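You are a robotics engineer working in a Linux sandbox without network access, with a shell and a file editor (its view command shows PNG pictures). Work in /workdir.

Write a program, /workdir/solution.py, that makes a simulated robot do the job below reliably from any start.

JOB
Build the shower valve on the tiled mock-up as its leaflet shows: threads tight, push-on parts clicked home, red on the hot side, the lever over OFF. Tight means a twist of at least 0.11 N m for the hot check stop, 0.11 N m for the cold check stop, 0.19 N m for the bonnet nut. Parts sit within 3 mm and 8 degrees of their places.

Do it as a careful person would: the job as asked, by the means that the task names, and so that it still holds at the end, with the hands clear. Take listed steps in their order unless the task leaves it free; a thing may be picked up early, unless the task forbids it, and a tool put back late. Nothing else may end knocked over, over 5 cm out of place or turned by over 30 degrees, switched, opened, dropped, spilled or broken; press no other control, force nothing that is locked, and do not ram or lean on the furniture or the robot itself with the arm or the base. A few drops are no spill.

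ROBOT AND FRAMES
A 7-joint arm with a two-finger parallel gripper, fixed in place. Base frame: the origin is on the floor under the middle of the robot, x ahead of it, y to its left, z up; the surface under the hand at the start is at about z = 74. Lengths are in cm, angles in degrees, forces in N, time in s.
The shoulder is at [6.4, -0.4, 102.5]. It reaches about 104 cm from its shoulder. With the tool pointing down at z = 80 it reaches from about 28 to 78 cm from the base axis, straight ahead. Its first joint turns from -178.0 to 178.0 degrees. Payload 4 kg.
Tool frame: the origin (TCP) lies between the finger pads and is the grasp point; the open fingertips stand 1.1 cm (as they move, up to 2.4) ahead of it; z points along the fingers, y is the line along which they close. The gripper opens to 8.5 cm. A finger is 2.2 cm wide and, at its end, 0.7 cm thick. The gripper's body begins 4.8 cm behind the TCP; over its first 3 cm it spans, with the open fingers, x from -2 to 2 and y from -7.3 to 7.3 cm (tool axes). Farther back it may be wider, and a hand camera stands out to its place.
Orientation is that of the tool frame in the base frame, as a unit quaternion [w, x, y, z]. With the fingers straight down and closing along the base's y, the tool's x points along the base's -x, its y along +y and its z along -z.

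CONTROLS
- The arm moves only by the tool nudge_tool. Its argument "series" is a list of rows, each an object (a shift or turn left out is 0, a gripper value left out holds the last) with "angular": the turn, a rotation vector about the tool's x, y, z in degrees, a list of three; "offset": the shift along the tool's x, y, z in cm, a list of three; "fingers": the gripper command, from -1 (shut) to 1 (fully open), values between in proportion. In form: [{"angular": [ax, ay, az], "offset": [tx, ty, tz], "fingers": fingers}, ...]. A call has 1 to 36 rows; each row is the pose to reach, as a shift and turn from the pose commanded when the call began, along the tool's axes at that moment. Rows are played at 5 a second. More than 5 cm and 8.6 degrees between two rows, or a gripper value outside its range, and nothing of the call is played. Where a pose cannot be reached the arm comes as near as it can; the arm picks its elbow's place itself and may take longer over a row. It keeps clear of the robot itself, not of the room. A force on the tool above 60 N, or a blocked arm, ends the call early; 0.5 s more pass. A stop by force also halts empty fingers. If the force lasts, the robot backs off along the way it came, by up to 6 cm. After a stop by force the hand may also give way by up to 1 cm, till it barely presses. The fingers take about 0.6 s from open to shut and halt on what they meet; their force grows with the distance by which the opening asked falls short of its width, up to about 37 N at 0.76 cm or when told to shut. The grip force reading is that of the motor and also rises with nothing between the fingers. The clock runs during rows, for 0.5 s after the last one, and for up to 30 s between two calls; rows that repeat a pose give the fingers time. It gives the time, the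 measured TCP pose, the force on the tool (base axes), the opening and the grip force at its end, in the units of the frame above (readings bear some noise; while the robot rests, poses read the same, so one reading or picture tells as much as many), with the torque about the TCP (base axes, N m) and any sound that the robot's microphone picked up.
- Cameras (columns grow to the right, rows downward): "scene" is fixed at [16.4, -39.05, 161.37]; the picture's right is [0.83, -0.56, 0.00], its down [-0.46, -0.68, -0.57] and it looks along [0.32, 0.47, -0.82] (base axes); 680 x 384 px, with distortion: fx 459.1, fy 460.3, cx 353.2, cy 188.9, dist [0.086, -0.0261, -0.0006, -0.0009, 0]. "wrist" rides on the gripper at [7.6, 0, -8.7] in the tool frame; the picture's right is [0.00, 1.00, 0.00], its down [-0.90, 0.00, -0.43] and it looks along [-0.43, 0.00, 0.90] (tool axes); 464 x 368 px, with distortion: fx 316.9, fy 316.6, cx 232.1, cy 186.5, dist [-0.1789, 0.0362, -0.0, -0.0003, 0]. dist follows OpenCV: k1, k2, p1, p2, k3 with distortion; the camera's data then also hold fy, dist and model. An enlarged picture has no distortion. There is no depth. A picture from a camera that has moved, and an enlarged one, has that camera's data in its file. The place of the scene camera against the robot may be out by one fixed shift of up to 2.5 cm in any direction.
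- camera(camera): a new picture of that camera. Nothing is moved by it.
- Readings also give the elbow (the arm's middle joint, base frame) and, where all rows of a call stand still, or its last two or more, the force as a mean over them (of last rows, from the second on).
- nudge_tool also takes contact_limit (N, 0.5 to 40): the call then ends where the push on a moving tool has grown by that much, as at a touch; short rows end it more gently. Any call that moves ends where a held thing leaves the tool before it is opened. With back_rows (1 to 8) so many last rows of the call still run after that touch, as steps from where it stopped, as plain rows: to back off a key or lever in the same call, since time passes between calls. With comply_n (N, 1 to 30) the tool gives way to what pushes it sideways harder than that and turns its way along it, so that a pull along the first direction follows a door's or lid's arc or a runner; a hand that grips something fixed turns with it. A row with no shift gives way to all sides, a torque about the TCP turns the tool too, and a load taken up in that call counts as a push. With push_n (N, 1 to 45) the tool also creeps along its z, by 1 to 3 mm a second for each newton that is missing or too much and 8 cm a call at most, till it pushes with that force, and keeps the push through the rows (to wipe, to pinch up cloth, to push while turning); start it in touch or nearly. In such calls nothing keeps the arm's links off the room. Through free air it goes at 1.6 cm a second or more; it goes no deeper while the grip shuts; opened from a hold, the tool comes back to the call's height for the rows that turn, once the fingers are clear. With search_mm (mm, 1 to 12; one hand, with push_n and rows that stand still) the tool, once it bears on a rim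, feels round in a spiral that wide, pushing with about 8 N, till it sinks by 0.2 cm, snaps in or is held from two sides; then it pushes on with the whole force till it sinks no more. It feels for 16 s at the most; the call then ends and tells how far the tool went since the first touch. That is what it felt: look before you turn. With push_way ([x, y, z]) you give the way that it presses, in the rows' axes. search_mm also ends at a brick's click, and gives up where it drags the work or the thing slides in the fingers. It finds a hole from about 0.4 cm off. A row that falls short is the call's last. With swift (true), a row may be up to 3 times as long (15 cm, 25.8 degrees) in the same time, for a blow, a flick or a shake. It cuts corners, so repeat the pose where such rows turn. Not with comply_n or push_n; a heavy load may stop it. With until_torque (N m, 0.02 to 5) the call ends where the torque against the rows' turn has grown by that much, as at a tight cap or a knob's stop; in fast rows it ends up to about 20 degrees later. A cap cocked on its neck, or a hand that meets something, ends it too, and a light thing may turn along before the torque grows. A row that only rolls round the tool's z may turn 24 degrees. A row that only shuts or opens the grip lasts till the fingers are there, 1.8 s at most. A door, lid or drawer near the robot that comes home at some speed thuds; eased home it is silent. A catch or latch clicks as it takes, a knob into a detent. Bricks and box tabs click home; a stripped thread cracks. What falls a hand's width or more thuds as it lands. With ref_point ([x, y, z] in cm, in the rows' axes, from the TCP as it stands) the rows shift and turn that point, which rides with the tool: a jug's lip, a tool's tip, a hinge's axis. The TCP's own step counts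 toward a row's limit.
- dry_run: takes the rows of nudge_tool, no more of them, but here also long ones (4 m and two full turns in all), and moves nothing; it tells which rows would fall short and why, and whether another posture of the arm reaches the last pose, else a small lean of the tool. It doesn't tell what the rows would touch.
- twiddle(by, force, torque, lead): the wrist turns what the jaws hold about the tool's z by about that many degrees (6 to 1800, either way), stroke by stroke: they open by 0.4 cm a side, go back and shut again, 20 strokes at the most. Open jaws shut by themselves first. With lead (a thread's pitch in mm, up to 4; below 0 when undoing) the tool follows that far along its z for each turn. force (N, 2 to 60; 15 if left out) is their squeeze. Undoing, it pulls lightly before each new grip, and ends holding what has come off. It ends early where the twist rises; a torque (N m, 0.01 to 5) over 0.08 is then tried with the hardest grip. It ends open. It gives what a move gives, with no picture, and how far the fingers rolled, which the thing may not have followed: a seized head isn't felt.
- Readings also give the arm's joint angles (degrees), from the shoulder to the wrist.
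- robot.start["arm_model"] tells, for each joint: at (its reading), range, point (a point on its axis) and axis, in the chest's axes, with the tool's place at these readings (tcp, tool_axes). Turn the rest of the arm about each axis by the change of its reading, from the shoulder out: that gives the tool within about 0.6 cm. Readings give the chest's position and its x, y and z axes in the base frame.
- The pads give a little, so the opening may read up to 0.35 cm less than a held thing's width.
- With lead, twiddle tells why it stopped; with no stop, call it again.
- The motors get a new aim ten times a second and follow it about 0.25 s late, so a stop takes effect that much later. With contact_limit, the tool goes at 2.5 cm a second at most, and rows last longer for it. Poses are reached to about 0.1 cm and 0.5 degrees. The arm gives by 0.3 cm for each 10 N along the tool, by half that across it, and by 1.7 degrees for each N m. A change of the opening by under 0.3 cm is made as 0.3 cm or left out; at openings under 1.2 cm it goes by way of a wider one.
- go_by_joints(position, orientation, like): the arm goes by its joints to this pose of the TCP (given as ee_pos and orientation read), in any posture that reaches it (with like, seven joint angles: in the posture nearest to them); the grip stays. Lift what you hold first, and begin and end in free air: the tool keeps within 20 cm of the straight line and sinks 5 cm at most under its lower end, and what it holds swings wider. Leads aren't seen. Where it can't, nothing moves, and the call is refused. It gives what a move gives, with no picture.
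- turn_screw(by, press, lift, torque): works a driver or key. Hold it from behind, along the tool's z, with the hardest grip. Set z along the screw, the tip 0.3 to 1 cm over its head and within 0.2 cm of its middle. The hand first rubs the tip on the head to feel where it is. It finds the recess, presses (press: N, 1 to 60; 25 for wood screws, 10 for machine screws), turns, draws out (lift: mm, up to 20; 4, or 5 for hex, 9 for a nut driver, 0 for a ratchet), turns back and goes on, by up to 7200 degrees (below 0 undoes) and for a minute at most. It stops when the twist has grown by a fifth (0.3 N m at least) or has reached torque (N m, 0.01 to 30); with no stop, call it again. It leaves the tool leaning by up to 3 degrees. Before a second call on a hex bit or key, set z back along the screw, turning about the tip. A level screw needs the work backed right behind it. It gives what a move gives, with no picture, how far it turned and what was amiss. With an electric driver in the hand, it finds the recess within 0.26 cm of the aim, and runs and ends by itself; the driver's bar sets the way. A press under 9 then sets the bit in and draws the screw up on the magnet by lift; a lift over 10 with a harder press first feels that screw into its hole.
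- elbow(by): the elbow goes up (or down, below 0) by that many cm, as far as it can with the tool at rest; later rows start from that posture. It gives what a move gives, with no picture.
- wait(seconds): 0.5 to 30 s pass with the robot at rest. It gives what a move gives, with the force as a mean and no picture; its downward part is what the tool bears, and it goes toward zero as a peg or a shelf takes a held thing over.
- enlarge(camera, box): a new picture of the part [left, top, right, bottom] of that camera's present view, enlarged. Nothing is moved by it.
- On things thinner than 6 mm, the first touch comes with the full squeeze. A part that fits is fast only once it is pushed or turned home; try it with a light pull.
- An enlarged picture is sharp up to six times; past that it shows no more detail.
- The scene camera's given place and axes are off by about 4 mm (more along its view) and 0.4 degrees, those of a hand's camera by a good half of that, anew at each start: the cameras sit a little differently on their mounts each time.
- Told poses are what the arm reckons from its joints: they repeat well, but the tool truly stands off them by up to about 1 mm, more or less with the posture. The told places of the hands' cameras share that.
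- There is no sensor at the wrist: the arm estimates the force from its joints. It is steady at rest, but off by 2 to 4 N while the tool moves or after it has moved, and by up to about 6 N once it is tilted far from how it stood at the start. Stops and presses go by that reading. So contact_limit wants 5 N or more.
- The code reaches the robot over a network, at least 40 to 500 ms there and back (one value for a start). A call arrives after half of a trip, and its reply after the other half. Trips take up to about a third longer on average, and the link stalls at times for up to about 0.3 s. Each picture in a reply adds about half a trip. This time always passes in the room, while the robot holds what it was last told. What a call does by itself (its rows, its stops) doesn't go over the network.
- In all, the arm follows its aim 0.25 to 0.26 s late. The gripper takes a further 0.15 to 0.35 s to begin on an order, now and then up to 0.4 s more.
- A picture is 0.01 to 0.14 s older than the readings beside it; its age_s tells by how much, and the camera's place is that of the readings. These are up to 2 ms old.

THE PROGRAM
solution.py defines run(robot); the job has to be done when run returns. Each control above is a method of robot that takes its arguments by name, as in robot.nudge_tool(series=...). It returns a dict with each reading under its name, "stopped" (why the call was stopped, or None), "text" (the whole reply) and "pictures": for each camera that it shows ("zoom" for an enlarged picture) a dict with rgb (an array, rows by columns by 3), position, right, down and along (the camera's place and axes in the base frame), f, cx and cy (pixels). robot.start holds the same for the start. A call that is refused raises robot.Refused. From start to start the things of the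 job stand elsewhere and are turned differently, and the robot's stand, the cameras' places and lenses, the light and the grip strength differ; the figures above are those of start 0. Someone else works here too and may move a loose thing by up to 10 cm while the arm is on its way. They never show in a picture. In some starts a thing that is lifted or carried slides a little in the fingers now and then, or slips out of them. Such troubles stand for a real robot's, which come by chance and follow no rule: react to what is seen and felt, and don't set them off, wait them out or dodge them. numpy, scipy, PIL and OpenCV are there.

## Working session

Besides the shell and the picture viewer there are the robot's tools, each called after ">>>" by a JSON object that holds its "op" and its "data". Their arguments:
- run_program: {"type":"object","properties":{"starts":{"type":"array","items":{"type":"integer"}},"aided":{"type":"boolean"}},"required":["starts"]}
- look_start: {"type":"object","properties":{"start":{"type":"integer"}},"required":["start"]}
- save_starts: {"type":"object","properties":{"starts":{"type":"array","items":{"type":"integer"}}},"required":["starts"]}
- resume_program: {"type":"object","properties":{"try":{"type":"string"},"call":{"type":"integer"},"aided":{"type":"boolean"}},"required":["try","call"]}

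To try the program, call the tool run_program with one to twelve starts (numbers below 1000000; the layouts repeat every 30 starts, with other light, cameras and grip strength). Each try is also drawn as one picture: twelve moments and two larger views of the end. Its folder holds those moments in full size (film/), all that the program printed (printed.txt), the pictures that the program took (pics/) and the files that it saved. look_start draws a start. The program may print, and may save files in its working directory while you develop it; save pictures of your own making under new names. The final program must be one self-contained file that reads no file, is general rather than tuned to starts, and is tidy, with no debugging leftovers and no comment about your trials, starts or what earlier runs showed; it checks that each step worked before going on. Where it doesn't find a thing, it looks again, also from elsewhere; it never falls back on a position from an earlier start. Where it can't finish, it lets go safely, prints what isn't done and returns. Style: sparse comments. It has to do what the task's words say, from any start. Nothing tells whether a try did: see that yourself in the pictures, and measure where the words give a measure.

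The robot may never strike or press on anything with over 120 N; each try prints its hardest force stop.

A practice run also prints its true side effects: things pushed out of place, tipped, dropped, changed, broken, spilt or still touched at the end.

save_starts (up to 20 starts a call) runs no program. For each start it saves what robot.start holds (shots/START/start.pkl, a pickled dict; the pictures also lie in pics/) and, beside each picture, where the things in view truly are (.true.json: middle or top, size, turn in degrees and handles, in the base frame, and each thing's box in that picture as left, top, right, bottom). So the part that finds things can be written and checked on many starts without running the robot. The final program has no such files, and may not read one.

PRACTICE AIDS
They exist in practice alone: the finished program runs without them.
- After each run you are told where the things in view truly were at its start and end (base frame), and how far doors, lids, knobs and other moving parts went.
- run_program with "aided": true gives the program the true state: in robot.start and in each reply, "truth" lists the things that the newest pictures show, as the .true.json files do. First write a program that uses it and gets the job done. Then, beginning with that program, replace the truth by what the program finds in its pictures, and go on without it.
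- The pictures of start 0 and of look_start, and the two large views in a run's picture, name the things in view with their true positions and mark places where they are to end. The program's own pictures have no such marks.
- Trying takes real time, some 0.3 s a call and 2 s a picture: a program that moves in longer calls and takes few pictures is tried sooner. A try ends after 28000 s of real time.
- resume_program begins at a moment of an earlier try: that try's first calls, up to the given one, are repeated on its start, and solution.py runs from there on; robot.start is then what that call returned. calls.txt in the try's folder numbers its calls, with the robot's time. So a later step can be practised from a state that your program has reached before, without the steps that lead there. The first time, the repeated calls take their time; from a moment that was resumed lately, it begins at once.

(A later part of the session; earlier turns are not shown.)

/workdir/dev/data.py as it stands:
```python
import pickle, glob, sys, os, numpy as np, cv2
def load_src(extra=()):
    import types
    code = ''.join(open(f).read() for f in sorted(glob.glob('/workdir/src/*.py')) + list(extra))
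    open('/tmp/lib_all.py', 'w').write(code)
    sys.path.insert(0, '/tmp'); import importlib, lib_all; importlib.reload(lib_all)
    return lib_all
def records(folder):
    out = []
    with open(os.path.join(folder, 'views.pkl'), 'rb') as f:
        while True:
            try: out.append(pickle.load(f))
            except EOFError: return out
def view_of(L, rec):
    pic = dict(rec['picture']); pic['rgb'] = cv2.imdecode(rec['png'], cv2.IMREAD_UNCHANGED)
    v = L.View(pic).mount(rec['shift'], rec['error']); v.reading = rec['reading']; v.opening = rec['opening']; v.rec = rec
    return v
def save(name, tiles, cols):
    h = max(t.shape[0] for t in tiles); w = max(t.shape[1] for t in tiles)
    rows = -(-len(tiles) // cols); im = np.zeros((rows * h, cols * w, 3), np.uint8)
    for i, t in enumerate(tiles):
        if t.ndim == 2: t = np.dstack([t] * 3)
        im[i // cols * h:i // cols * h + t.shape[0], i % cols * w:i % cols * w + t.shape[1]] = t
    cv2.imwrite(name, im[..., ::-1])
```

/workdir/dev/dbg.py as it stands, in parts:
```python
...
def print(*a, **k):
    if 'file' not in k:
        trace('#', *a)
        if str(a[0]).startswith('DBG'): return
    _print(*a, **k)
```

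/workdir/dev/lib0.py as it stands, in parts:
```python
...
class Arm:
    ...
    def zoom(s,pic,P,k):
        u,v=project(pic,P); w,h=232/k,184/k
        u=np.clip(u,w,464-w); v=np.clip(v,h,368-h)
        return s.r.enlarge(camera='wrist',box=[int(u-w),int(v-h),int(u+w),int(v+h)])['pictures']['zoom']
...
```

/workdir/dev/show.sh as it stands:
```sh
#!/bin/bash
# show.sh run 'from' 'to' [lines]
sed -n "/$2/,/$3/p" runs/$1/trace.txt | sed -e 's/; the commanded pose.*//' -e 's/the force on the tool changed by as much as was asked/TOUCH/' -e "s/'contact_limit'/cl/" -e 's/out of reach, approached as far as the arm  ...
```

```bash
cd /workdir && grep "^[#*]" runs/016_start0/trace.txt | cut -c1-230 | head -130; cat runs/016_start0/printed.txt | tail -30 | cut -c1-300
```

```text
# DBG fit [ 5.998e+01  7.960e+00 -2.000e-02  5.000e-02  3.000e-02  6.000e-02
# DBG leaflet 0.3 [89.   8.4 74. ] -90.5
* survey trim plate 0.50 at [42.13 24.49 75.65] tip 0 yaw 1 | true ([42.2, 24.6, 75.6], 90.0, 0)
* survey mixer cartridge 0.75 at [ 64.13 -17.92  75.75] tip 90 yaw -116 | true ([64.1, -17.9, 75.7], -116.0, 90)
* survey bonnet nut 0.61 at [56.71 -8.7  75.35] tip 0 yaw 0 | true ([56.7, -8.6, 75.3], 31.0, 0)
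* survey scald limit ring 0.82 at [65.17 -5.62 74.8 ] tip 0 yaw 0 | true ([65.2, -5.6, 74.8], 154.0, 0)
* survey hot check stop 0.91 at [ 35.15 -13.26  75.  ] tip 0 yaw 0 | true ([35.2, -13.2, 75.0], 112.0, 0)
* survey cold check stop 0.87 at [44.52  4.16 75.  ] tip 0 yaw 0 | true ([44.5, 4.1, 75.0], -56.0, 0)
* survey handle spline 0.70 at [ 59.79 -26.28  74.9 ] tip 90 yaw -43 | true ([59.8, -26.3, 74.9], 137.0, 90)
* survey index cap 0.94 at [ 78.59 -19.41  74.75] tip 0 yaw 0 | true ([78.6, -19.4, 74.7], 144.0, 0)
* survey chrome sleeve 0.58 at [ 36.75 -20.55  76.5 ] tip 0 yaw 0 | true ([36.8, -20.5, 76.5], 81.0, 0)
* survey lever 0.50 at [70.81 33.56 75.8 ] tip 0 yaw -82 | true ([71.3, 30.3, 75.8], 8.0, 0)
# DBG == hot check stop 59.3
* inspect hot check stop 0.57 at [ 35.19 -13.17  75.  ] tip 0 yaw 0 others [(0.13, 0, 120)] | true ([35.2, -13.2, 75.0], 112.0, 0)
* hover hot check stop 0.57 at [ 35.16 -13.21  75.  ] tip 0 yaw 0 | true ([35.2, -13.2, 75.0], 112.0, 0)
* held hot check stop 0.62 d [ 0.09  0.02 -0.13] w [ 0.  -0.1  0. ] 0.60 d [ 0.15  0.02 -0.21] w [ 0. -0.  0.] | true ([60.1, 13.4, 82.9], -153.0, 1)
# DBG short 0.23 
# DBG twiddle 0.4 None strokes: 6
# DBG twiddle 0.44 the twist at the wrist rose to the torque asked for stopped: the twist at the wrist rose to the torque asked for
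# DBG touch -0.58
# DBG foot -0.58
# DBG == cold check stop 236.4
* inspect cold check stop 0.66 at [44.44  4.17 75.  ] tip 0 yaw 0 others [(0.65, 1, 0), (0.16, 0, 60)] | true ([44.5, 4.1, 75.0], -56.0, 0)
* hover cold check stop 0.57 at [44.51  4.12 75.  ] tip 0 yaw 0 | true ([44.5, 4.1, 75.0], -56.0, 0)
* held cold check stop 0.66 d [ 0.08  0.03 -0.31] w [-0. -1. -0.] 0.68 d [ 0.13  0.03 -0.36] w [0.  0.1 0. ] | true ([60.0, 2.4, 83.3], -22.0, 0)
# DBG short 0.23 
# DBG twiddle 0.27 None strokes: 6
# DBG twiddle 0.23 the twist at the wrist rose to the torque asked for stopped: the twist at the wrist rose to the torque asked for
# DBG touch -0.58
# DBG foot -0.58
# DBG == mixer cartridge 368.3
* inspect mixer cartridge 0.76 at [ 64.1  -17.87  75.75] tip 90 yaw -116 others [(0.75, 0, -120), (0.27, 0, -120), (0.06, 1, 0)] | true ([64.1, -17.9, 75.7], -116.0, 90)
* hover mixer cartridge 0.69 at [ 64.13 -17.91  75.75] tip 90 yaw -116 | true ([64.1, -17.9, 75.7], -116.0, 90)
* held mixer cartridge 0.72 d [-0.17  0.04  0.21] w [0.  1.6 0. ] 0.72 d [-0.17  0.04  0.21] w [0.  1.6 0. ] | true ([60.1, 7.9, 86.4], 75.0, 0)
# DBG short -0.11 
# DBG touch -0.6
# DBG push 15 -0.72 
# DBG push 25 -1.68 heard: snap
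# DBG foot -1.68
# DBG == bonnet nut 426.4
* inspect bonnet nut 0.78 at [56.73 -8.68 75.35] tip 0 yaw 0 others [(0.47, -1, 0), (0.17, 0, 120), (0.1, 0, 150)] | true ([56.7, -8.6, 75.3], 31.0, 0)
* hover bonnet nut 0.71 at [56.7  -8.61 75.35] tip 0 yaw 0 | true ([56.7, -8.6, 75.3], 31.0, 0)
* held bonnet nut 0.82 d [ 0.1   0.03 -0.11] w [ 0.  -0.4 -0. ] 0.81 d [ 0.12  0.03 -0.14] w [ 0.  -0.6 -0. ] | true ([60.0, 7.9, 88.9], 16.0, 0)
# DBG short 0.13 
# DBG twiddle 0.25 None strokes: 6
# DBG twiddle 0.28 the twist at the wrist rose to the torque asked for stopped: the twist at the wrist rose to the torque asked for
# DBG touch 0.4
# DBG foot 0.4
# DBG == scald limit ring 571.9
* inspect scald limit ring 0.73 at [65.16 -5.62 74.8 ] tip 0 yaw 0 others [(0.72, 1, 0), (0.3, 0, -120)] | true ([65.2, -5.6, 74.8], 154.0, 0)
* hover scald limit ring 0.60 at [65.22 -5.59 74.8 ] tip 0 yaw 0 | true ([65.2, -5.6, 74.8], 154.0, 0)
* held scald limit ring 0.74 d [ 0.14  0.02 -0.23] w [ 0.  -1.4 -0. ] 0.74 d [ 0.16  0.02 -0.26] w [ 0.  -0.7 -0. ] | true ([60.0, 8.0, 88.4], -101.0, 0)
# DBG short 0.25 
# DBG touch 2.73
# DBG push 15 2.68 
# DBG push 25 2.68 
# DBG push 35 2.67 
# DBG push 45 2.67 
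# DBG foot 2.67
# DBG == chrome sleeve 625.3
* inspect chrome sleeve 0.67 at [ 36.73 -20.52  76.5 ] tip 180 yaw 0 others [(0.63, 1, 0), (0.31, 0, -180), (0.13, 1, 0)] | true ([36.8, -20.5, 76.5], 81.0, 0)
* hover chrome sleeve 0.41 at [ 36.71 -20.53  76.5 ] tip 180 yaw 0 | true ([36.8, -20.5, 76.5], 81.0, 0)
* held chrome sleeve 0.49 d [ 0.08  0.07 -0.12] w [ 0.  1. -0.] 0.49 d [-0.16 -0.01  0.51] w [ 0.   1.1 -0. ] | true ([36.7, -20.5, 79.1], 82.0, 0)
* held chrome sleeve 0.53 d [-0.08 -0.03  0.19] w [-0.  2.  0.] 0.51 d [-0.56 -0.12  0.38] w [ 0.  -1.1 -0. ] | true ([63.9, -15.0, 78.5], 165.0, 89)
* inspect chrome sleeve 0.48 at [ 63.8  -15.22  76.65] tip 90 yaw -105 others [(0.32, 0, 60), (0.22, 0, -30), (0.17, 0, 90)] | true ([63.8, -15.2, 76.6], 165.0, 90)
* hover chrome sleeve 0.47 at [ 63.82 -15.16  76.65] tip 90 yaw -105 | true ([63.8, -15.2, 76.6], 165.0, 90)
* held chrome sleeve 0.68 d [-0.09  0.02  0.1 ] w [-0.  -0.5 -0. ] 0.68 d [-0.09  0.02  0.09] w [-0.  -0.5 -0. ] | true ([59.9, 7.9, 90.3], 25.0, 0)
# DBG short -0.17 
# DBG touch -0.18
# DBG push 15 -0.21 
# DBG push 25 -0.19 
# DBG push 35 -0.2 
# DBG push 45 -0.23 
# DBG foot -0.23
# DBG == trim plate 733.1
* inspect trim plate 0.44 at [42.18 24.52 75.65] tip 0 yaw -0 others [(0.29, -1, 0), (0.17, -1, 0), (0.11, 1, 0)] | true ([42.2, 24.6, 75.6], 90.0, 0)
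* hover trim plate 0.37 at [42.24 24.52 75.65] tip 0 yaw -0 | true ([42.2, 24.6, 75.6], 90.0, 0)
* held trim plate 0.34 d [-0.08  0.03  0.12] w [-0.   0.6  0. ] 0.34 d [-0.07  0.03  0.11] w [0.  0.7 0. ] | true ([60.0, 7.9, 89.4], -90.0, 0)
# DBG short -0.14 
# DBG touch -0.05
# DBG push 15 -0.01 
# DBG push 25 -0.04 
# DBG push 35 -0.19 
# DBG push 45 -0.27 
# DBG foot -0.27
# DBG == handle spline 794.1
* inspect handle spline 0.81 at [ 59.79 -26.26  74.9 ] tip 90 yaw -43 others [(0.53, 0, 150), (0.52, 0, 150), (0.44, 1, 0)] | true ([59.8, -26.3, 74.9], 137.0, 90)
* hover handle spline 0.84 at [ 59.78 -26.27  74.9 ] tip 90 yaw -43 | true ([59.8, -26.3, 74.9], 137.0, 90)
* held handle spline 0.86 d [-0.12  0.02  0.09] w [-0.   0.3 -0. ] 0.86 d [-0.07  0.02  0.03] w [ 0. -0.  0.] | true ([59.8, 7.9, 88.9], -90.0, 0)
# DBG short -0.38 
# DBG touch 5.23
# DBG push 15 5.18 
# DBG push 25 5.09 heard: snap
# DBG foot 5.09
# DBG == lever 842.0
* inspect lever 0.53 at [70.83 33.46 75.8 ] tip 0 yaw -81 others [(0.5, 1, 0), (0.43, -1, 0), (0.29, 0, 90)] | true ([71.3, 30.3, 75.8], 8.0, 0)
* hover lever 0.55 at [70.86 33.5  75.8 ] tip 0 yaw -81 | true ([71.3, 30.3, 75.8], 8.0, 0)
* held lever 0.60 d [-0.06  0.05  0.11] w [ 0.  -0.6  0.2] 0.60 d [-0.43  0.03  0.29] w [ 0.1 -8.3 -1.3] | true ([56.7, 8.0, 89.9], -91.0, 1)
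# DBG short -0.33 
# DBG touch 5.18
# DBG push 15 5.17 
# DBG push 25 5.12 
# DBG push 35 5.04 heard: snap
# DBG foot 5.04
# DBG == index cap 888.6
* inspect index cap 0.82 at [ 78.63 -19.41  74.75] tip 0 yaw 0 others [(0.39, -1, 0), (0.31, 1, 0), (0.21, 0, 150)] | true ([78.6, -19.4, 74.7], 144.0, 0)
* hover index cap 0.79 at [ 78.63 -19.45  74.75] tip 0 yaw 0 | true ([78.6, -19.4, 74.7], 144.0, 0)
# index cap: the part slipped out of the fingers
* sight index cap 0.81 at [ 80.34 -22.1   74.75] tip 180 yaw 0 | true ([78.6, -19.4, 74.7], 144.0, 0)
* inspect index cap 0.73 at [ 80.24 -22.11  74.75] tip 0 yaw 0 others [(0.58, -1, 0), (0.54, -1, 0), (0.28, 1, 0)] | true ([78.6, -19.4, 74.7], 144.0, 0)
* hover index cap 0.67 at [ 80.46 -22.17  74.75] tip 0 yaw 0 | true ([78.6, -19.4, 74.7], 144.0, 0)
* held index cap 0.63 d [-0.24  0.03  0.38] w [0. 1. 0.] 0.71 d [-0.37  0.02  0.53] w [-0.  -0.8 -0. ] | true ([59.9, 7.9, 90.3], -51.0, 180)
* held index cap 0.65 d [-0.  0.  0.] w [-0.   0.1 -0. ] 0.64 d [ 0.01  0.   -0.02] w [-0.   0.3 -0. ] | true ([60.1, 8.0, 90.9], -51.0, 179)
# DBG short -0.25 
# DBG touch 8.63
# DBG push 15 8.61 
# DBG push 25 8.59 
# DBG push 35 8.57 
# DBG push 45 8.56 
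# DBG foot 8.56
index cap: the part slipped out of the fingers
```

```bash
cd /workdir && dev/show.sh 016_start2 '== mixer' '== bonnet' 70; cat dev/tr.py
```

```text
# DBG == mixer cartridge 357.8
  360.3 nudge 8  [60.16,-22.12,84.65] [-19.9,-9.9,0.1] F [-1.1,-3.6,-1.2] w 8.5 j [-21,55,4,56,-3,79,4] 
  view 23 inspect mixer cartridge
* inspect mixer cartridge 0.71 at [ 57.8  -21.12  75.75] tip 90 yaw 157 others [(0.28,0,-30),(0.08,1,0),(0.07,1,0)] | true ([57.8,-21.1,75.7],157.0,90)
  369.3 nudge 21  [58.7,-20.77,81.79] [134.9,-15.5,6.8] F [-0.4,-0.3,-1.0] w 8.5 j [-27,45,-22,91,44,44,117] 
  370.7 nudge 4  [58.44,-20.54,81.35] [157.1,-16.4,7.8] F [-1.2,-2.8,1.6] w 8.5 j [-33,44,-26,98,51,36,133] 
  372.6 elbow 0 {'by': 30} [58.45,-20.52,81.36] [156.9,-16.4,7.8] F [-0.7,-3.0,-1.3] w 8.5 j [-19,40,-3,98,25,28,153] ['OOR: row 1']
  374.3 nudge 1  [58.45,-20.53,81.36] [156.9,-16.4,7.8] F [-0.7,-3.3,-1.2] w 5.03 j [-19,40,-3,98,25,28,153] 
  view 24 hover mixer cartridge
* hover mixer cartridge 0.72 at [ 57.88 -21.16  75.75] tip 90 yaw 157 | true ([57.8,-21.1,75.7],157.0,90)
  375.8 nudge 2  [58.56,-20.61,81.38] [157.5,-15.7,7.8] F [-0.6,-1.1,0.5] w 5.03 j [-19,41,-4,97,25,29,154] 
  378.2 nudge 9 {cl: 7} [58.26,-21.17,77.09] [157.5,-15.5,7.8] F [-2.1,-0.7,0.2] w 5.03 j [-17,45,0,99,24,23,155] 
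  379.3 nudge 2  [58.28,-21.13,77.1] [157.5,-15.9,8.1] F [1.7,0.4,-0.7] w 5.03 j [-16,45,1,99,24,22,155] 
  381.0 nudge 1  [58.28,-21.13,77.11] [157.5,-15.9,8.1] F [1.7,0.5,-0.6] w 3.43 j [-16,45,1,99,24,22,155] 
  382.5 nudge 4  [58.25,-21.14,79.66] [157.5,-16.0,8.0] F [0.3,-0.7,-2.7] w 3.43 j [-18,42,-1,99,24,25,156] 
  387.0 nudge 19  [64.74,1.68,86.13] [74.8,73.9,0.0] F [-0.7,-5.5,-0.1] w 3.43 j [-43,70,-29,76,-48,68,133] 
  388.8 elbow 0 {'by': 30} [64.7,1.69,86.12] [74.8,73.9,0.0] F [-1.1,-4.2,1.1] w 3.43 j [-29,66,-2,76,-69,84,143] ['OOR: row 1']
  view 25 held mixer cartridge
* held mixer cartridge 0.73 d [-0.02  0.01  0.13] w [ 0.  0. -0.] 0.73 d [-0.    0.01  0.11] w [ 0.   0.3 -0. ] | true ([65.1,3.0,86.5],-113.0,0)
  390.9 nudge 2  [64.7,1.52,86.1] [74.8,73.9,0.0] F [-0.8,-4.8,1.4] w 3.43 j [-29,66,-2,76,-69,84,143] 
  391.9 nudge 2  [64.63,1.59,86.17] [74.7,74.2,-0.4] F [-0.2,-4.9,1.2] w 3.43 j [-29,66,-2,76,-69,84,144] 
  392.9 nudge 2  [64.6,1.53,86.16] [75.3,73.9,0.0] F [-0.5,-6.1,0.9] w 3.43 j [-29,66,-2,76,-68,84,143] 
  395.4 nudge 9 {cl: 7} [64.65,1.56,83.85] [75.4,74.0,-0.0] F [-0.7,-4.9,5.5] w 3.43 j [-29,69,-2,75,-68,84,144] 
# DBG short 0.02 
  396.9 nudge 1  [64.65,1.56,83.84] [75.3,74.1,-0.0] F [-0.4,-5.0,2.0] w 4.33 j [-29,69,-2,75,-68,84,144] 
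  398.9 nudge 7  [64.56,1.54,91.66] [75.3,73.9,0.1] F [-0.8,-6.2,1.4] w 4.33 j [-30,60,-3,77,-68,86,138] 
  401.8 nudge 11  [65.0,2.95,91.65] [75.5,-0.2,0.1] F [0.0,-3.1,1.3] w 4.33 j [17,46,30,65,-22,74,86] 
  402.9 elbow 0 {'by': 30} [65.02,2.87,91.66] [75.5,-0.1,0.2] F [-0.5,-2.8,-0.2] w 4.33 j [14,45,23,65,-17,73,84] ['OOR: row 1']
  404.4 nudge 1  [65.02,2.88,91.68] [75.5,-0.1,0.1] F [-0.5,-2.6,-0.3] w 0.0 j [14,45,23,65,-17,73,84] 
  405.4 nudge 2  [65.01,3.02,91.52] [75.0,-0.2,0.1] F [-0.9,-1.9,1.1] w 0.0 j [14,45,23,65,-17,73,83] 
  406.5 nudge 2  [64.99,3.01,91.69] [75.0,0.3,-0.2] F [0.1,-0.3,-0.9] w 0.0 j [14,45,23,66,-17,72,83] 
  407.5 nudge 2  [65.03,2.87,91.57] [74.6,0.0,-0.0] F [-1.0,-0.9,0.0] w 0.0 j [14,45,23,65,-17,73,83] 
  409.4 nudge 11 {cl: 7} [65.13,2.89,90.78] [74.7,0.1,-0.2] F [0.6,-1.4,1.3] w 0.0 j [14,45,23,66,-17,71,83] ["stopped in row 6: TOUCH
# DBG touch 0.09
  411.2 nudge 6 {'push_n': 15} [65.16,2.89,90.17] [74.7,0.3,-0.7] F [0.4,-2.5,11.2] w 0.0 j [14,45,22,67,-17,70,83] 
# DBG push 15 -0.52 
  413.1 nudge 6 {'push_n': 25} [65.41,2.91,89.97] [74.8,0.5,-1.0] F [-2.1,-1.9,23.4] w 0.0 j [13,46,22,67,-17,69,83] 
# DBG push 25 -0.72 
  414.9 nudge 6 {'push_n': 35} [65.46,2.92,89.95] [74.8,0.7,-1.2] F [-6.1,-2.0,35.0] w 0.0 j [13,46,22,67,-17,69,83] 
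# DBG push 35 -0.74 
  416.8 nudge 6 {'push_n': 45} [65.48,2.93,89.91] [74.8,0.7,-1.3] F [-9.9,-2.2,45.1] w 0.0 j [13,46,22,67,-17,69,83] 
# DBG push 45 -0.78 
# DBG foot -0.78
  417.8 nudge 2  [65.48,2.94,89.92] [74.8,0.5,-1.0] F [-1.7,-2.3,20.9] w 0.0 j [13,46,22,67,-17,69,83] 
  418.9 nudge 2  [65.05,2.93,89.89] [74.7,0.1,0.1] F [1.3,-2.1,0.3] w 0.0 j [13,46,22,67,-16,70,83] 
  420.5 nudge 1  [65.06,2.92,89.9] [74.7,0.1,0.1] F [1.1,-2.1,0.6] w 8.5 j [13,46,21,67,-16,70,83] 
  view 26 built mixer cartridge
# DBG == bonnet nut 420.5
from data import *
NAMES = {'hot check stop': 'HOT_STOP', 'cold check stop': 'COLD_STOP', 'mixer cartridge': 'CARTRIDGE', 'bonnet nut': 'NUT', 'scald limit ring': 'RING', 'chrome sleeve': 'SLEEVE', 'shower trim plate': 'PLATE', 'handle spline': 'SPLINE', 'shower lever': 'LEVER', 'index cap': 'CAP'}
def true_part(L, th):
    k = getattr(L, NAMES[th['name']]); c = np.array(th['centre'], float)
    rest = (90, 0) if th['tilt'] > 45 else (0, 0); yaw = th['yaw']
    if k is L.LEVER: yaw -= 90; c = c - 3.25 * L.heading(yaw)
    if k is L.PLATE: yaw -= 90
    return k.resting(rest, c, yaw, 74.0)
def draw(L, v, part, scale=1, im=None, col=(0,255,0)):
    if im is None: im = cv2.resize(v.rgb.astype(np.uint8), None, fx=scale, fy=scale, interpolation=cv2.INTER_CUBIC)
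    e, t, pp, pa = part.seen_from(v.origin)
    for x, y in (v.project(e) + .5) * scale - .5: cv2.circle(im, (int(round(x*4)), int(round(y*4))), 4, col, -1, cv2.LINE_AA, 2)
    return im
def load_run(L, r):
    recs = records(r); mid, yaw, shift, error = pickle.load(open(r + '/mock.pkl', 'rb'))[:4]
    views = []
    for x in recs:
        x['shift'], x['error'] = shift, error
        v = view_of(L, x); v.mockup = np.array([L.block(mid, yaw, 11, 11, 0, L.TILE)]); v.tag = x['tag'] or ''; views.append(v)
    cal = [v for v in views if v.tag == 'calib'][0]
    pts = mid + np.array([[a, b, 0] for a in (-7, 7) for b in (-7, -3, 3, 7)]) @ L.turn(L.UP, yaw).T
    tile = np.median(L.sample(cal.log, cal.project(pts)), 0)
    truth = {}
    for v in views:
        v.tile = tile
        for t in v.rec['truth'] or []:
            if t['name'] in NAMES: truth[t['name']] = true_part(L, t)
    return views, truth, mid, yaw
```

```bash
cd /workdir && ls runs/002_start0/pics runs/003_start0/pics runs/004_start0/pics | head -80; cat runs/016_start0/printed.txt; ls runs/016_start0
```

```text
runs/002_start0/pics:
000_scene.json
000_scene.png
000_wrist.json
000_wrist.png
001_zoom.json
001_zoom.png
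002_zoom.json
002_zoom.png
003_zoom.json
003_zoom.png
004_zoom.json
004_zoom.png
005_zoom.json
005_zoom.png
006_zoom.json
006_zoom.png
007_zoom.json
007_zoom.png
008_zoom.json
008_zoom.png
009_zoom.json
009_zoom.png

runs/003_start0/pics:
000_scene.json
000_scene.png
000_wrist.json
000_wrist.png
005_wrist.json
005_wrist.png
006_zoom.json
006_zoom.png
007_zoom.json
007_zoom.png
009_wrist.json
009_wrist.png
010_zoom.json
010_zoom.png
011_zoom.json
011_zoom.png
015_wrist.json
015_wrist.png
016_zoom.json
016_zoom.png
017_zoom.json
017_zoom.png
020_wrist.json
020_wrist.png
021_zoom.json
021_zoom.png
022_zoom.json
022_zoom.png
024_wrist.json
024_wrist.png
025_zoom.json
025_zoom.png
026_zoom.json
026_zoom.png
028_wrist.json
028_wrist.png
030_zoom.json
030_zoom.png
031_zoom.json
031_zoom.png

runs/004_start0/pics:
000_scene.json
000_scene.png
000_wrist.json
000_wrist.png
003_wrist.json
003_wrist.png
005_wrist.json
005_wrist.png
008_wrist.json
008_wrist.png
010_zoom.json
010_zoom.png
014_zoom.json
index cap: the part slipped out of the fingers
calls.txt
film
film.png
fits.pkl
mock.pkl
pics
printed.txt
solution.py
trace.txt
views.pkl
```

```bash
cd /workdir && python3 - <<'E'
import cv2, glob, numpy as np
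fs = sorted(glob.glob('runs/003_start0/pics/*zoom.png'))
ims = [cv2.resize(cv2.imread(f), (348,276), interpolation=cv2.INTER_AREA) for f in fs]
while len(ims)%4: ims.append(np.zeros_like(ims[0]))
for f, im in zip(fs, ims): cv2.putText(im, f[-12:], (3,12), 0, .4, (0,255,255), 1)
cv2.imwrite('pics/m.png', np.vstack([np.hstack(ims[i:i+4]) for i in range(0,len(ims),4)]))
E
```

```text
(no output)
```

View /workdir/pics/m.png

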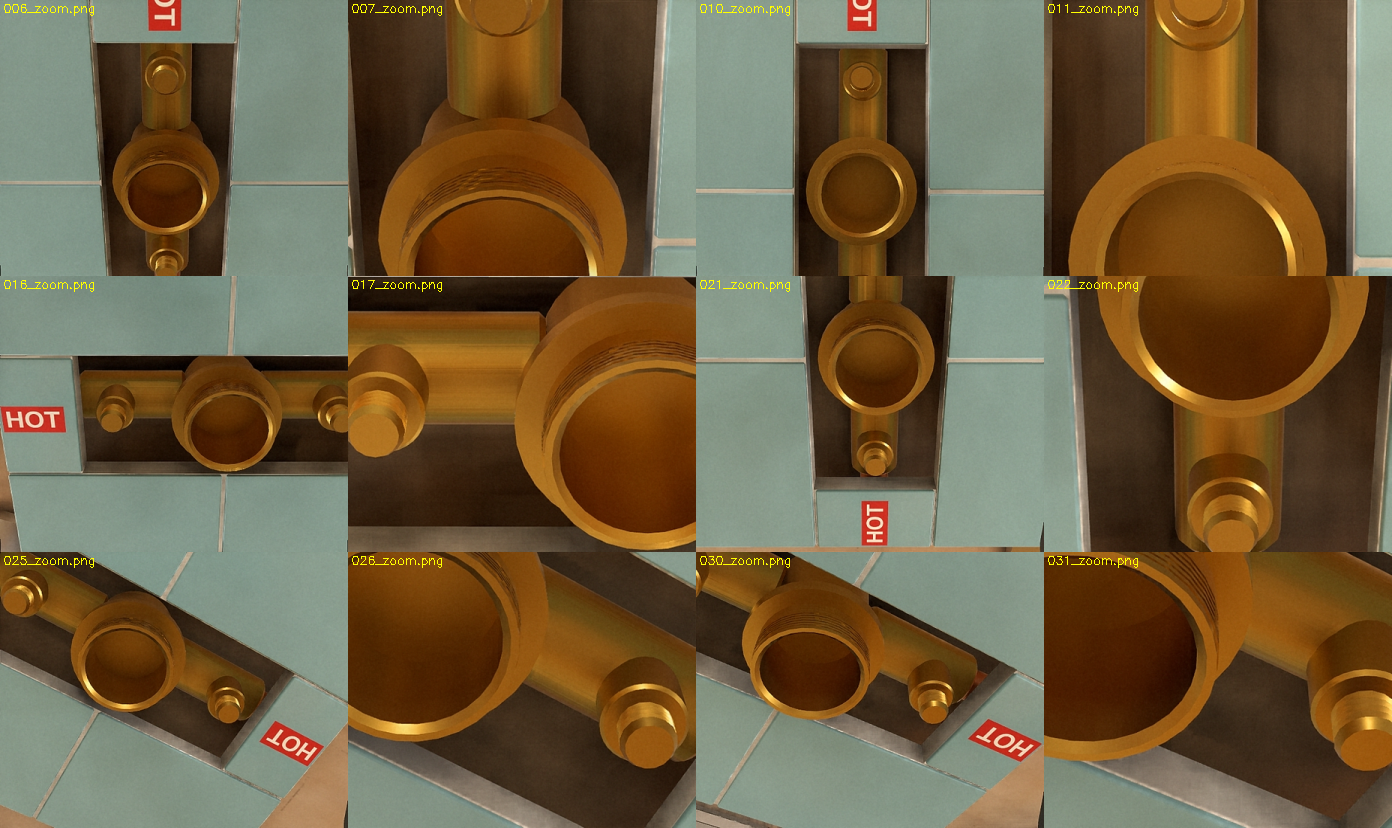

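```bash
cd /workdir && python3 - <<'E'
import cv2, glob, numpy as np
fs = sorted(glob.glob('runs/002_start0/pics/*zoom.png'))
print([cv2.imread(f).shape for f in fs])
ims = [cv2.resize(cv2.imread(f), (510,288), interpolation=cv2.INTER_AREA) for f in fs]
while len(ims)%3: ims.append(np.zeros_like(ims[0]))
for f, im in zip(fs, ims): cv2.putText(im, f[-12:], (3,12), 0, .4, (0,255,255), 1)
cv2.imwrite('pics/m.png', np.vstack([np.hstack(ims[i:i+3]) for i in range(0,len(ims),3)]))
E
ls runs/004_start0/pics runs/005_start0/pics | tr '\n' ' '
```

```text
[(385, 680, 3), (385, 680, 3), (385, 680, 3), (385, 680, 3), (385, 680, 3), (385, 680, 3), (385, 680, 3), (385, 680, 3), (385, 680, 3)]
runs/004_start0/pics: 000_scene.json 000_scene.png 000_wrist.json 000_wrist.png 003_wrist.json 003_wrist.png 005_wrist.json 005_wrist.png 008_wrist.json 008_wrist.png 010_zoom.json 010_zoom.png 014_zoom.json 014_zoom.png 019_zoom.json 019_zoom.png 024_zoom.json 024_zoom.png 029_zoom.json 029_zoom.png 033_zoom.json 033_zoom.png 038_zoom.json 038_zoom.png 043_zoom.json 043_zoom.png 048_zoom.json 048_zoom.png 053_zoom.json 053_zoom.png 058_zoom.json 058_zoom.png 064_zoom.json 064_zoom.png 069_zoom.json 069_zoom.png  runs/005_start0/pics: 000_scene.json 000_scene.png 000_wrist.json 000_wrist.png 034_wrist.json 034_wrist.png 036_wrist.json 036_wrist.png 040_wrist.json 040_wrist.png 043_wrist.json 043_wrist.png 047_wrist.json 047_wrist.png 050_wrist.json 050_wrist.png 053_wrist.json 053_wrist.png 
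```

View /workdir/pics/m.png

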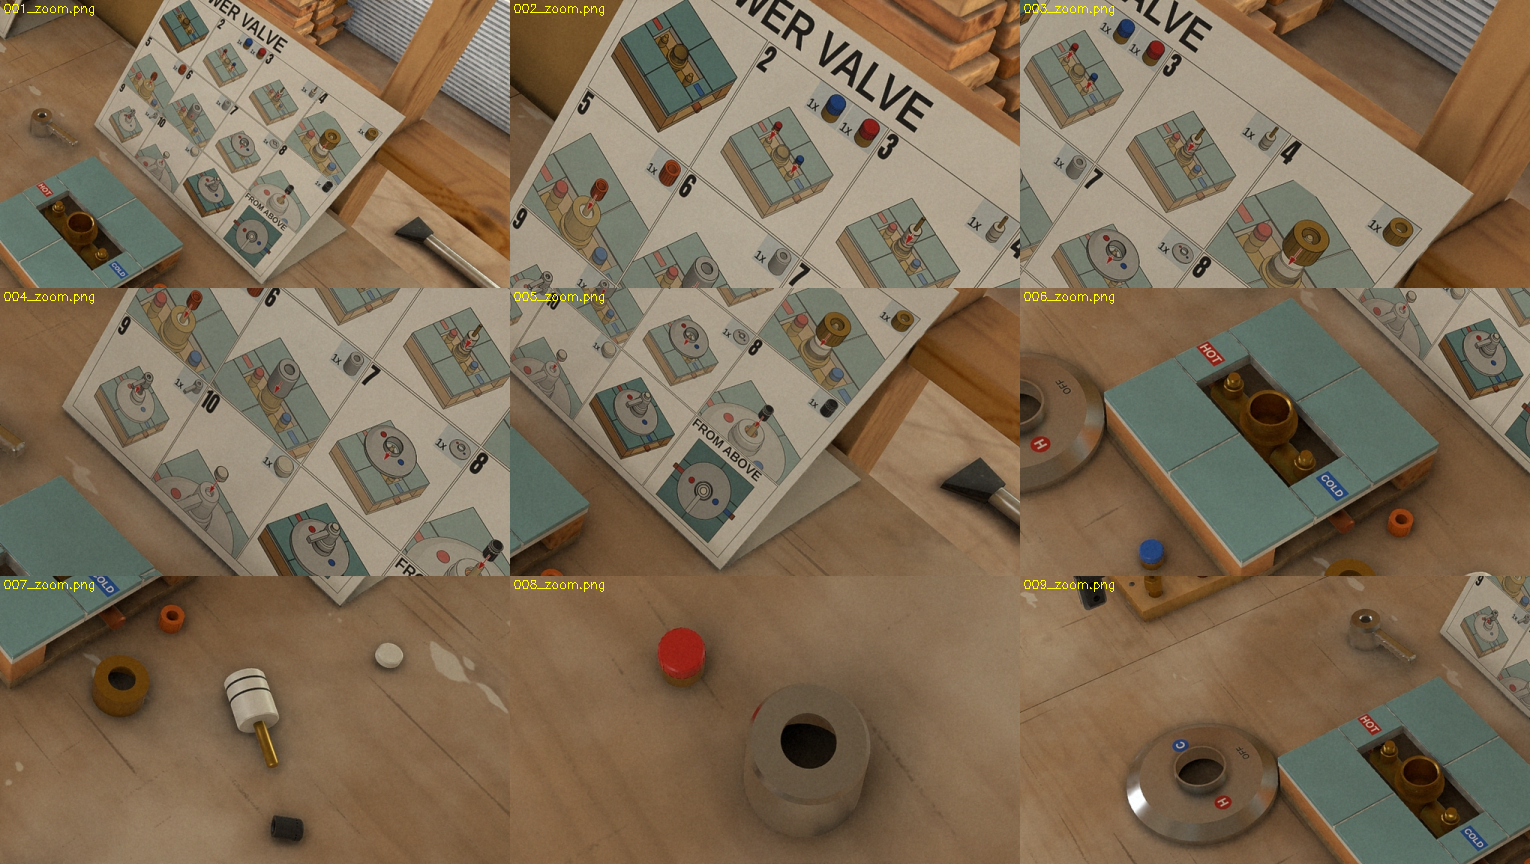

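```bash
cd /workdir && for r in 015_start0 015_start1 015_start11 015_start2 016_start0 016_start1 016_start11 016_start2; do echo "== $r"; grep -n -B3 -A0 "left the tool" runs/$r/trace.txt | sed -e 's/; the commanded pose.*//' -e 's/, /,/g' | cut -c1-210 | grep -v view; done 2>/dev/null | head -70
```

```text
== 015_start0
== 015_start1
188-  434.8 nudge 2  [62.05,-44.07,76.88] [-39.9,8.5,-0.1] F [-0.4,-0.6,0.8] w 6.23 j [-31,66,21,50,-22,59,8] 
189-  436.7 nudge 1  [62.04,-44.07,76.88] [-39.9,8.3,-0.0] F [-0.5,-0.6,0.8] w 4.6 j [-31,66,21,50,-22,59,8] 
190-  438.1 nudge 4  [62.05,-44.15,79.37] [-39.9,8.5,-0.1] F [-1.3,0.2,-1.5] w 4.6 j [-31,64,21,49,-21,62,8] 
191:  439.9 nudge 27  [64.06,-34.96,81.53] [-31.8,8.3,-0.1] F [-0.4,0.3,0.8] w 0.0 j [-23,57,19,60,-19,57,10] ['stopped in row 6: the held thing left the tool
--
211-  461.0 nudge 2  [64.83,-37.41,76.86] [-30.0,8.0,-0.0] F [-0.3,-0.4,1.2] w 6.12 j [-26,63,18,54,-19,57,13] 
212-  463.2 nudge 1  [64.84,-37.42,76.88] [-30.0,8.0,-0.0] F [-0.3,-0.4,1.3] w 4.67 j [-26,63,18,54,-19,57,13] 
213-  464.6 nudge 4  [64.86,-37.45,79.37] [-30.0,8.0,-0.0] F [0.0,-1.3,0.1] w 4.67 j [-26,62,18,54,-19,59,12] 
214:  467.1 nudge 23  [65.35,-20.26,84.24] [-17.1,8.2,-0.3] F [-0.1,-1.7,-0.3] w 3.51 j [-11,48,15,73,-15,53,12] ['stopped in row 11: the held thing left the tool
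== 015_start11
== 015_start2
189-  442.9 nudge 6 {'push_n': 35} [65.13,2.93,84.92] [74.5,0.0,-0.0] F [-6.3,-2.4,32.1] w 1.64 j [13,49,21,70,-18,64,84] ['heard: snap']
190-# DBG push 35 -1.77 heard: snap
191-# DBG foot -1.77
192:  444.0 nudge 6  [65.05,2.93,86.51] [74.6,0.0,-0.0] F [-1.6,-1.4,-1.2] w 1.79 j [13,48,21,69,-17,66,83] ['stopped in row 4: the held thing left the tool
193:# mixer cartridge: stopped in row 4: the held thing left the tool
== 016_start0
328-  728.7 nudge 6 {'push_n': 45} [60.37,7.94,86.89] [89.8,0.2,-0.5] F [-7.0,-3.6,44.5] w 3.19 j [14,42,10,80,-8,59,88] 
329-# DBG push 45 -0.23 
330-# DBG foot -0.23
331:  730.2 nudge 3  [60.25,8.06,87.0] [89.8,-0.2,-0.0] F [-4.1,0.4,5.5] w 2.01 j [14,42,10,80,-7,60,87] ['stopped in row 3: the held thing left the tool
--
371-  789.5 nudge 6 {'push_n': 45} [60.19,7.92,83.13] [260.1,0.1,-0.8] F [-11.9,-1.7,44.9] w 7.52 j [16,45,14,81,-12,56,-99] 
372-# DBG push 45 -0.27 
373-# DBG foot -0.27
374:  790.9 nudge 6  [59.87,7.95,84.79] [260.0,0.1,0.1] F [-0.7,0.2,1.8] w 6.99 j [17,43,15,82,-12,56,-99] ['stopped in row 5: the held thing left the tool
--
467-  905.8 nudge 2  [78.99,-19.52,77.18] [-10.2,16.4,0.1] F [-0.3,1.5,-1.5] w 3.69 j [-10,66,17,50,-22,51,16] 
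468-  907.1 nudge 1  [79.0,-19.52,77.19] [-10.2,16.4,0.1] F [-0.3,1.4,-1.4] w 2.2 j [-10,66,17,50,-22,51,16] 
469-  908.6 nudge 4  [78.99,-19.53,79.8] [-10.2,16.4,-0.0] F [2.2,0.1,-1.1] w 2.2 j [-10,64,17,49,-21,53,16] 
470:  909.9 nudge 22  [77.38,-15.32,81.31] [-7.0,16.4,-0.2] F [0.1,-1.3,-0.4] w 0.0 j [-6,59,16,57,-20,50,17] ['stopped in row 3: the held thing left the tool
== 016_start1
== 016_start11
== 016_start2
```

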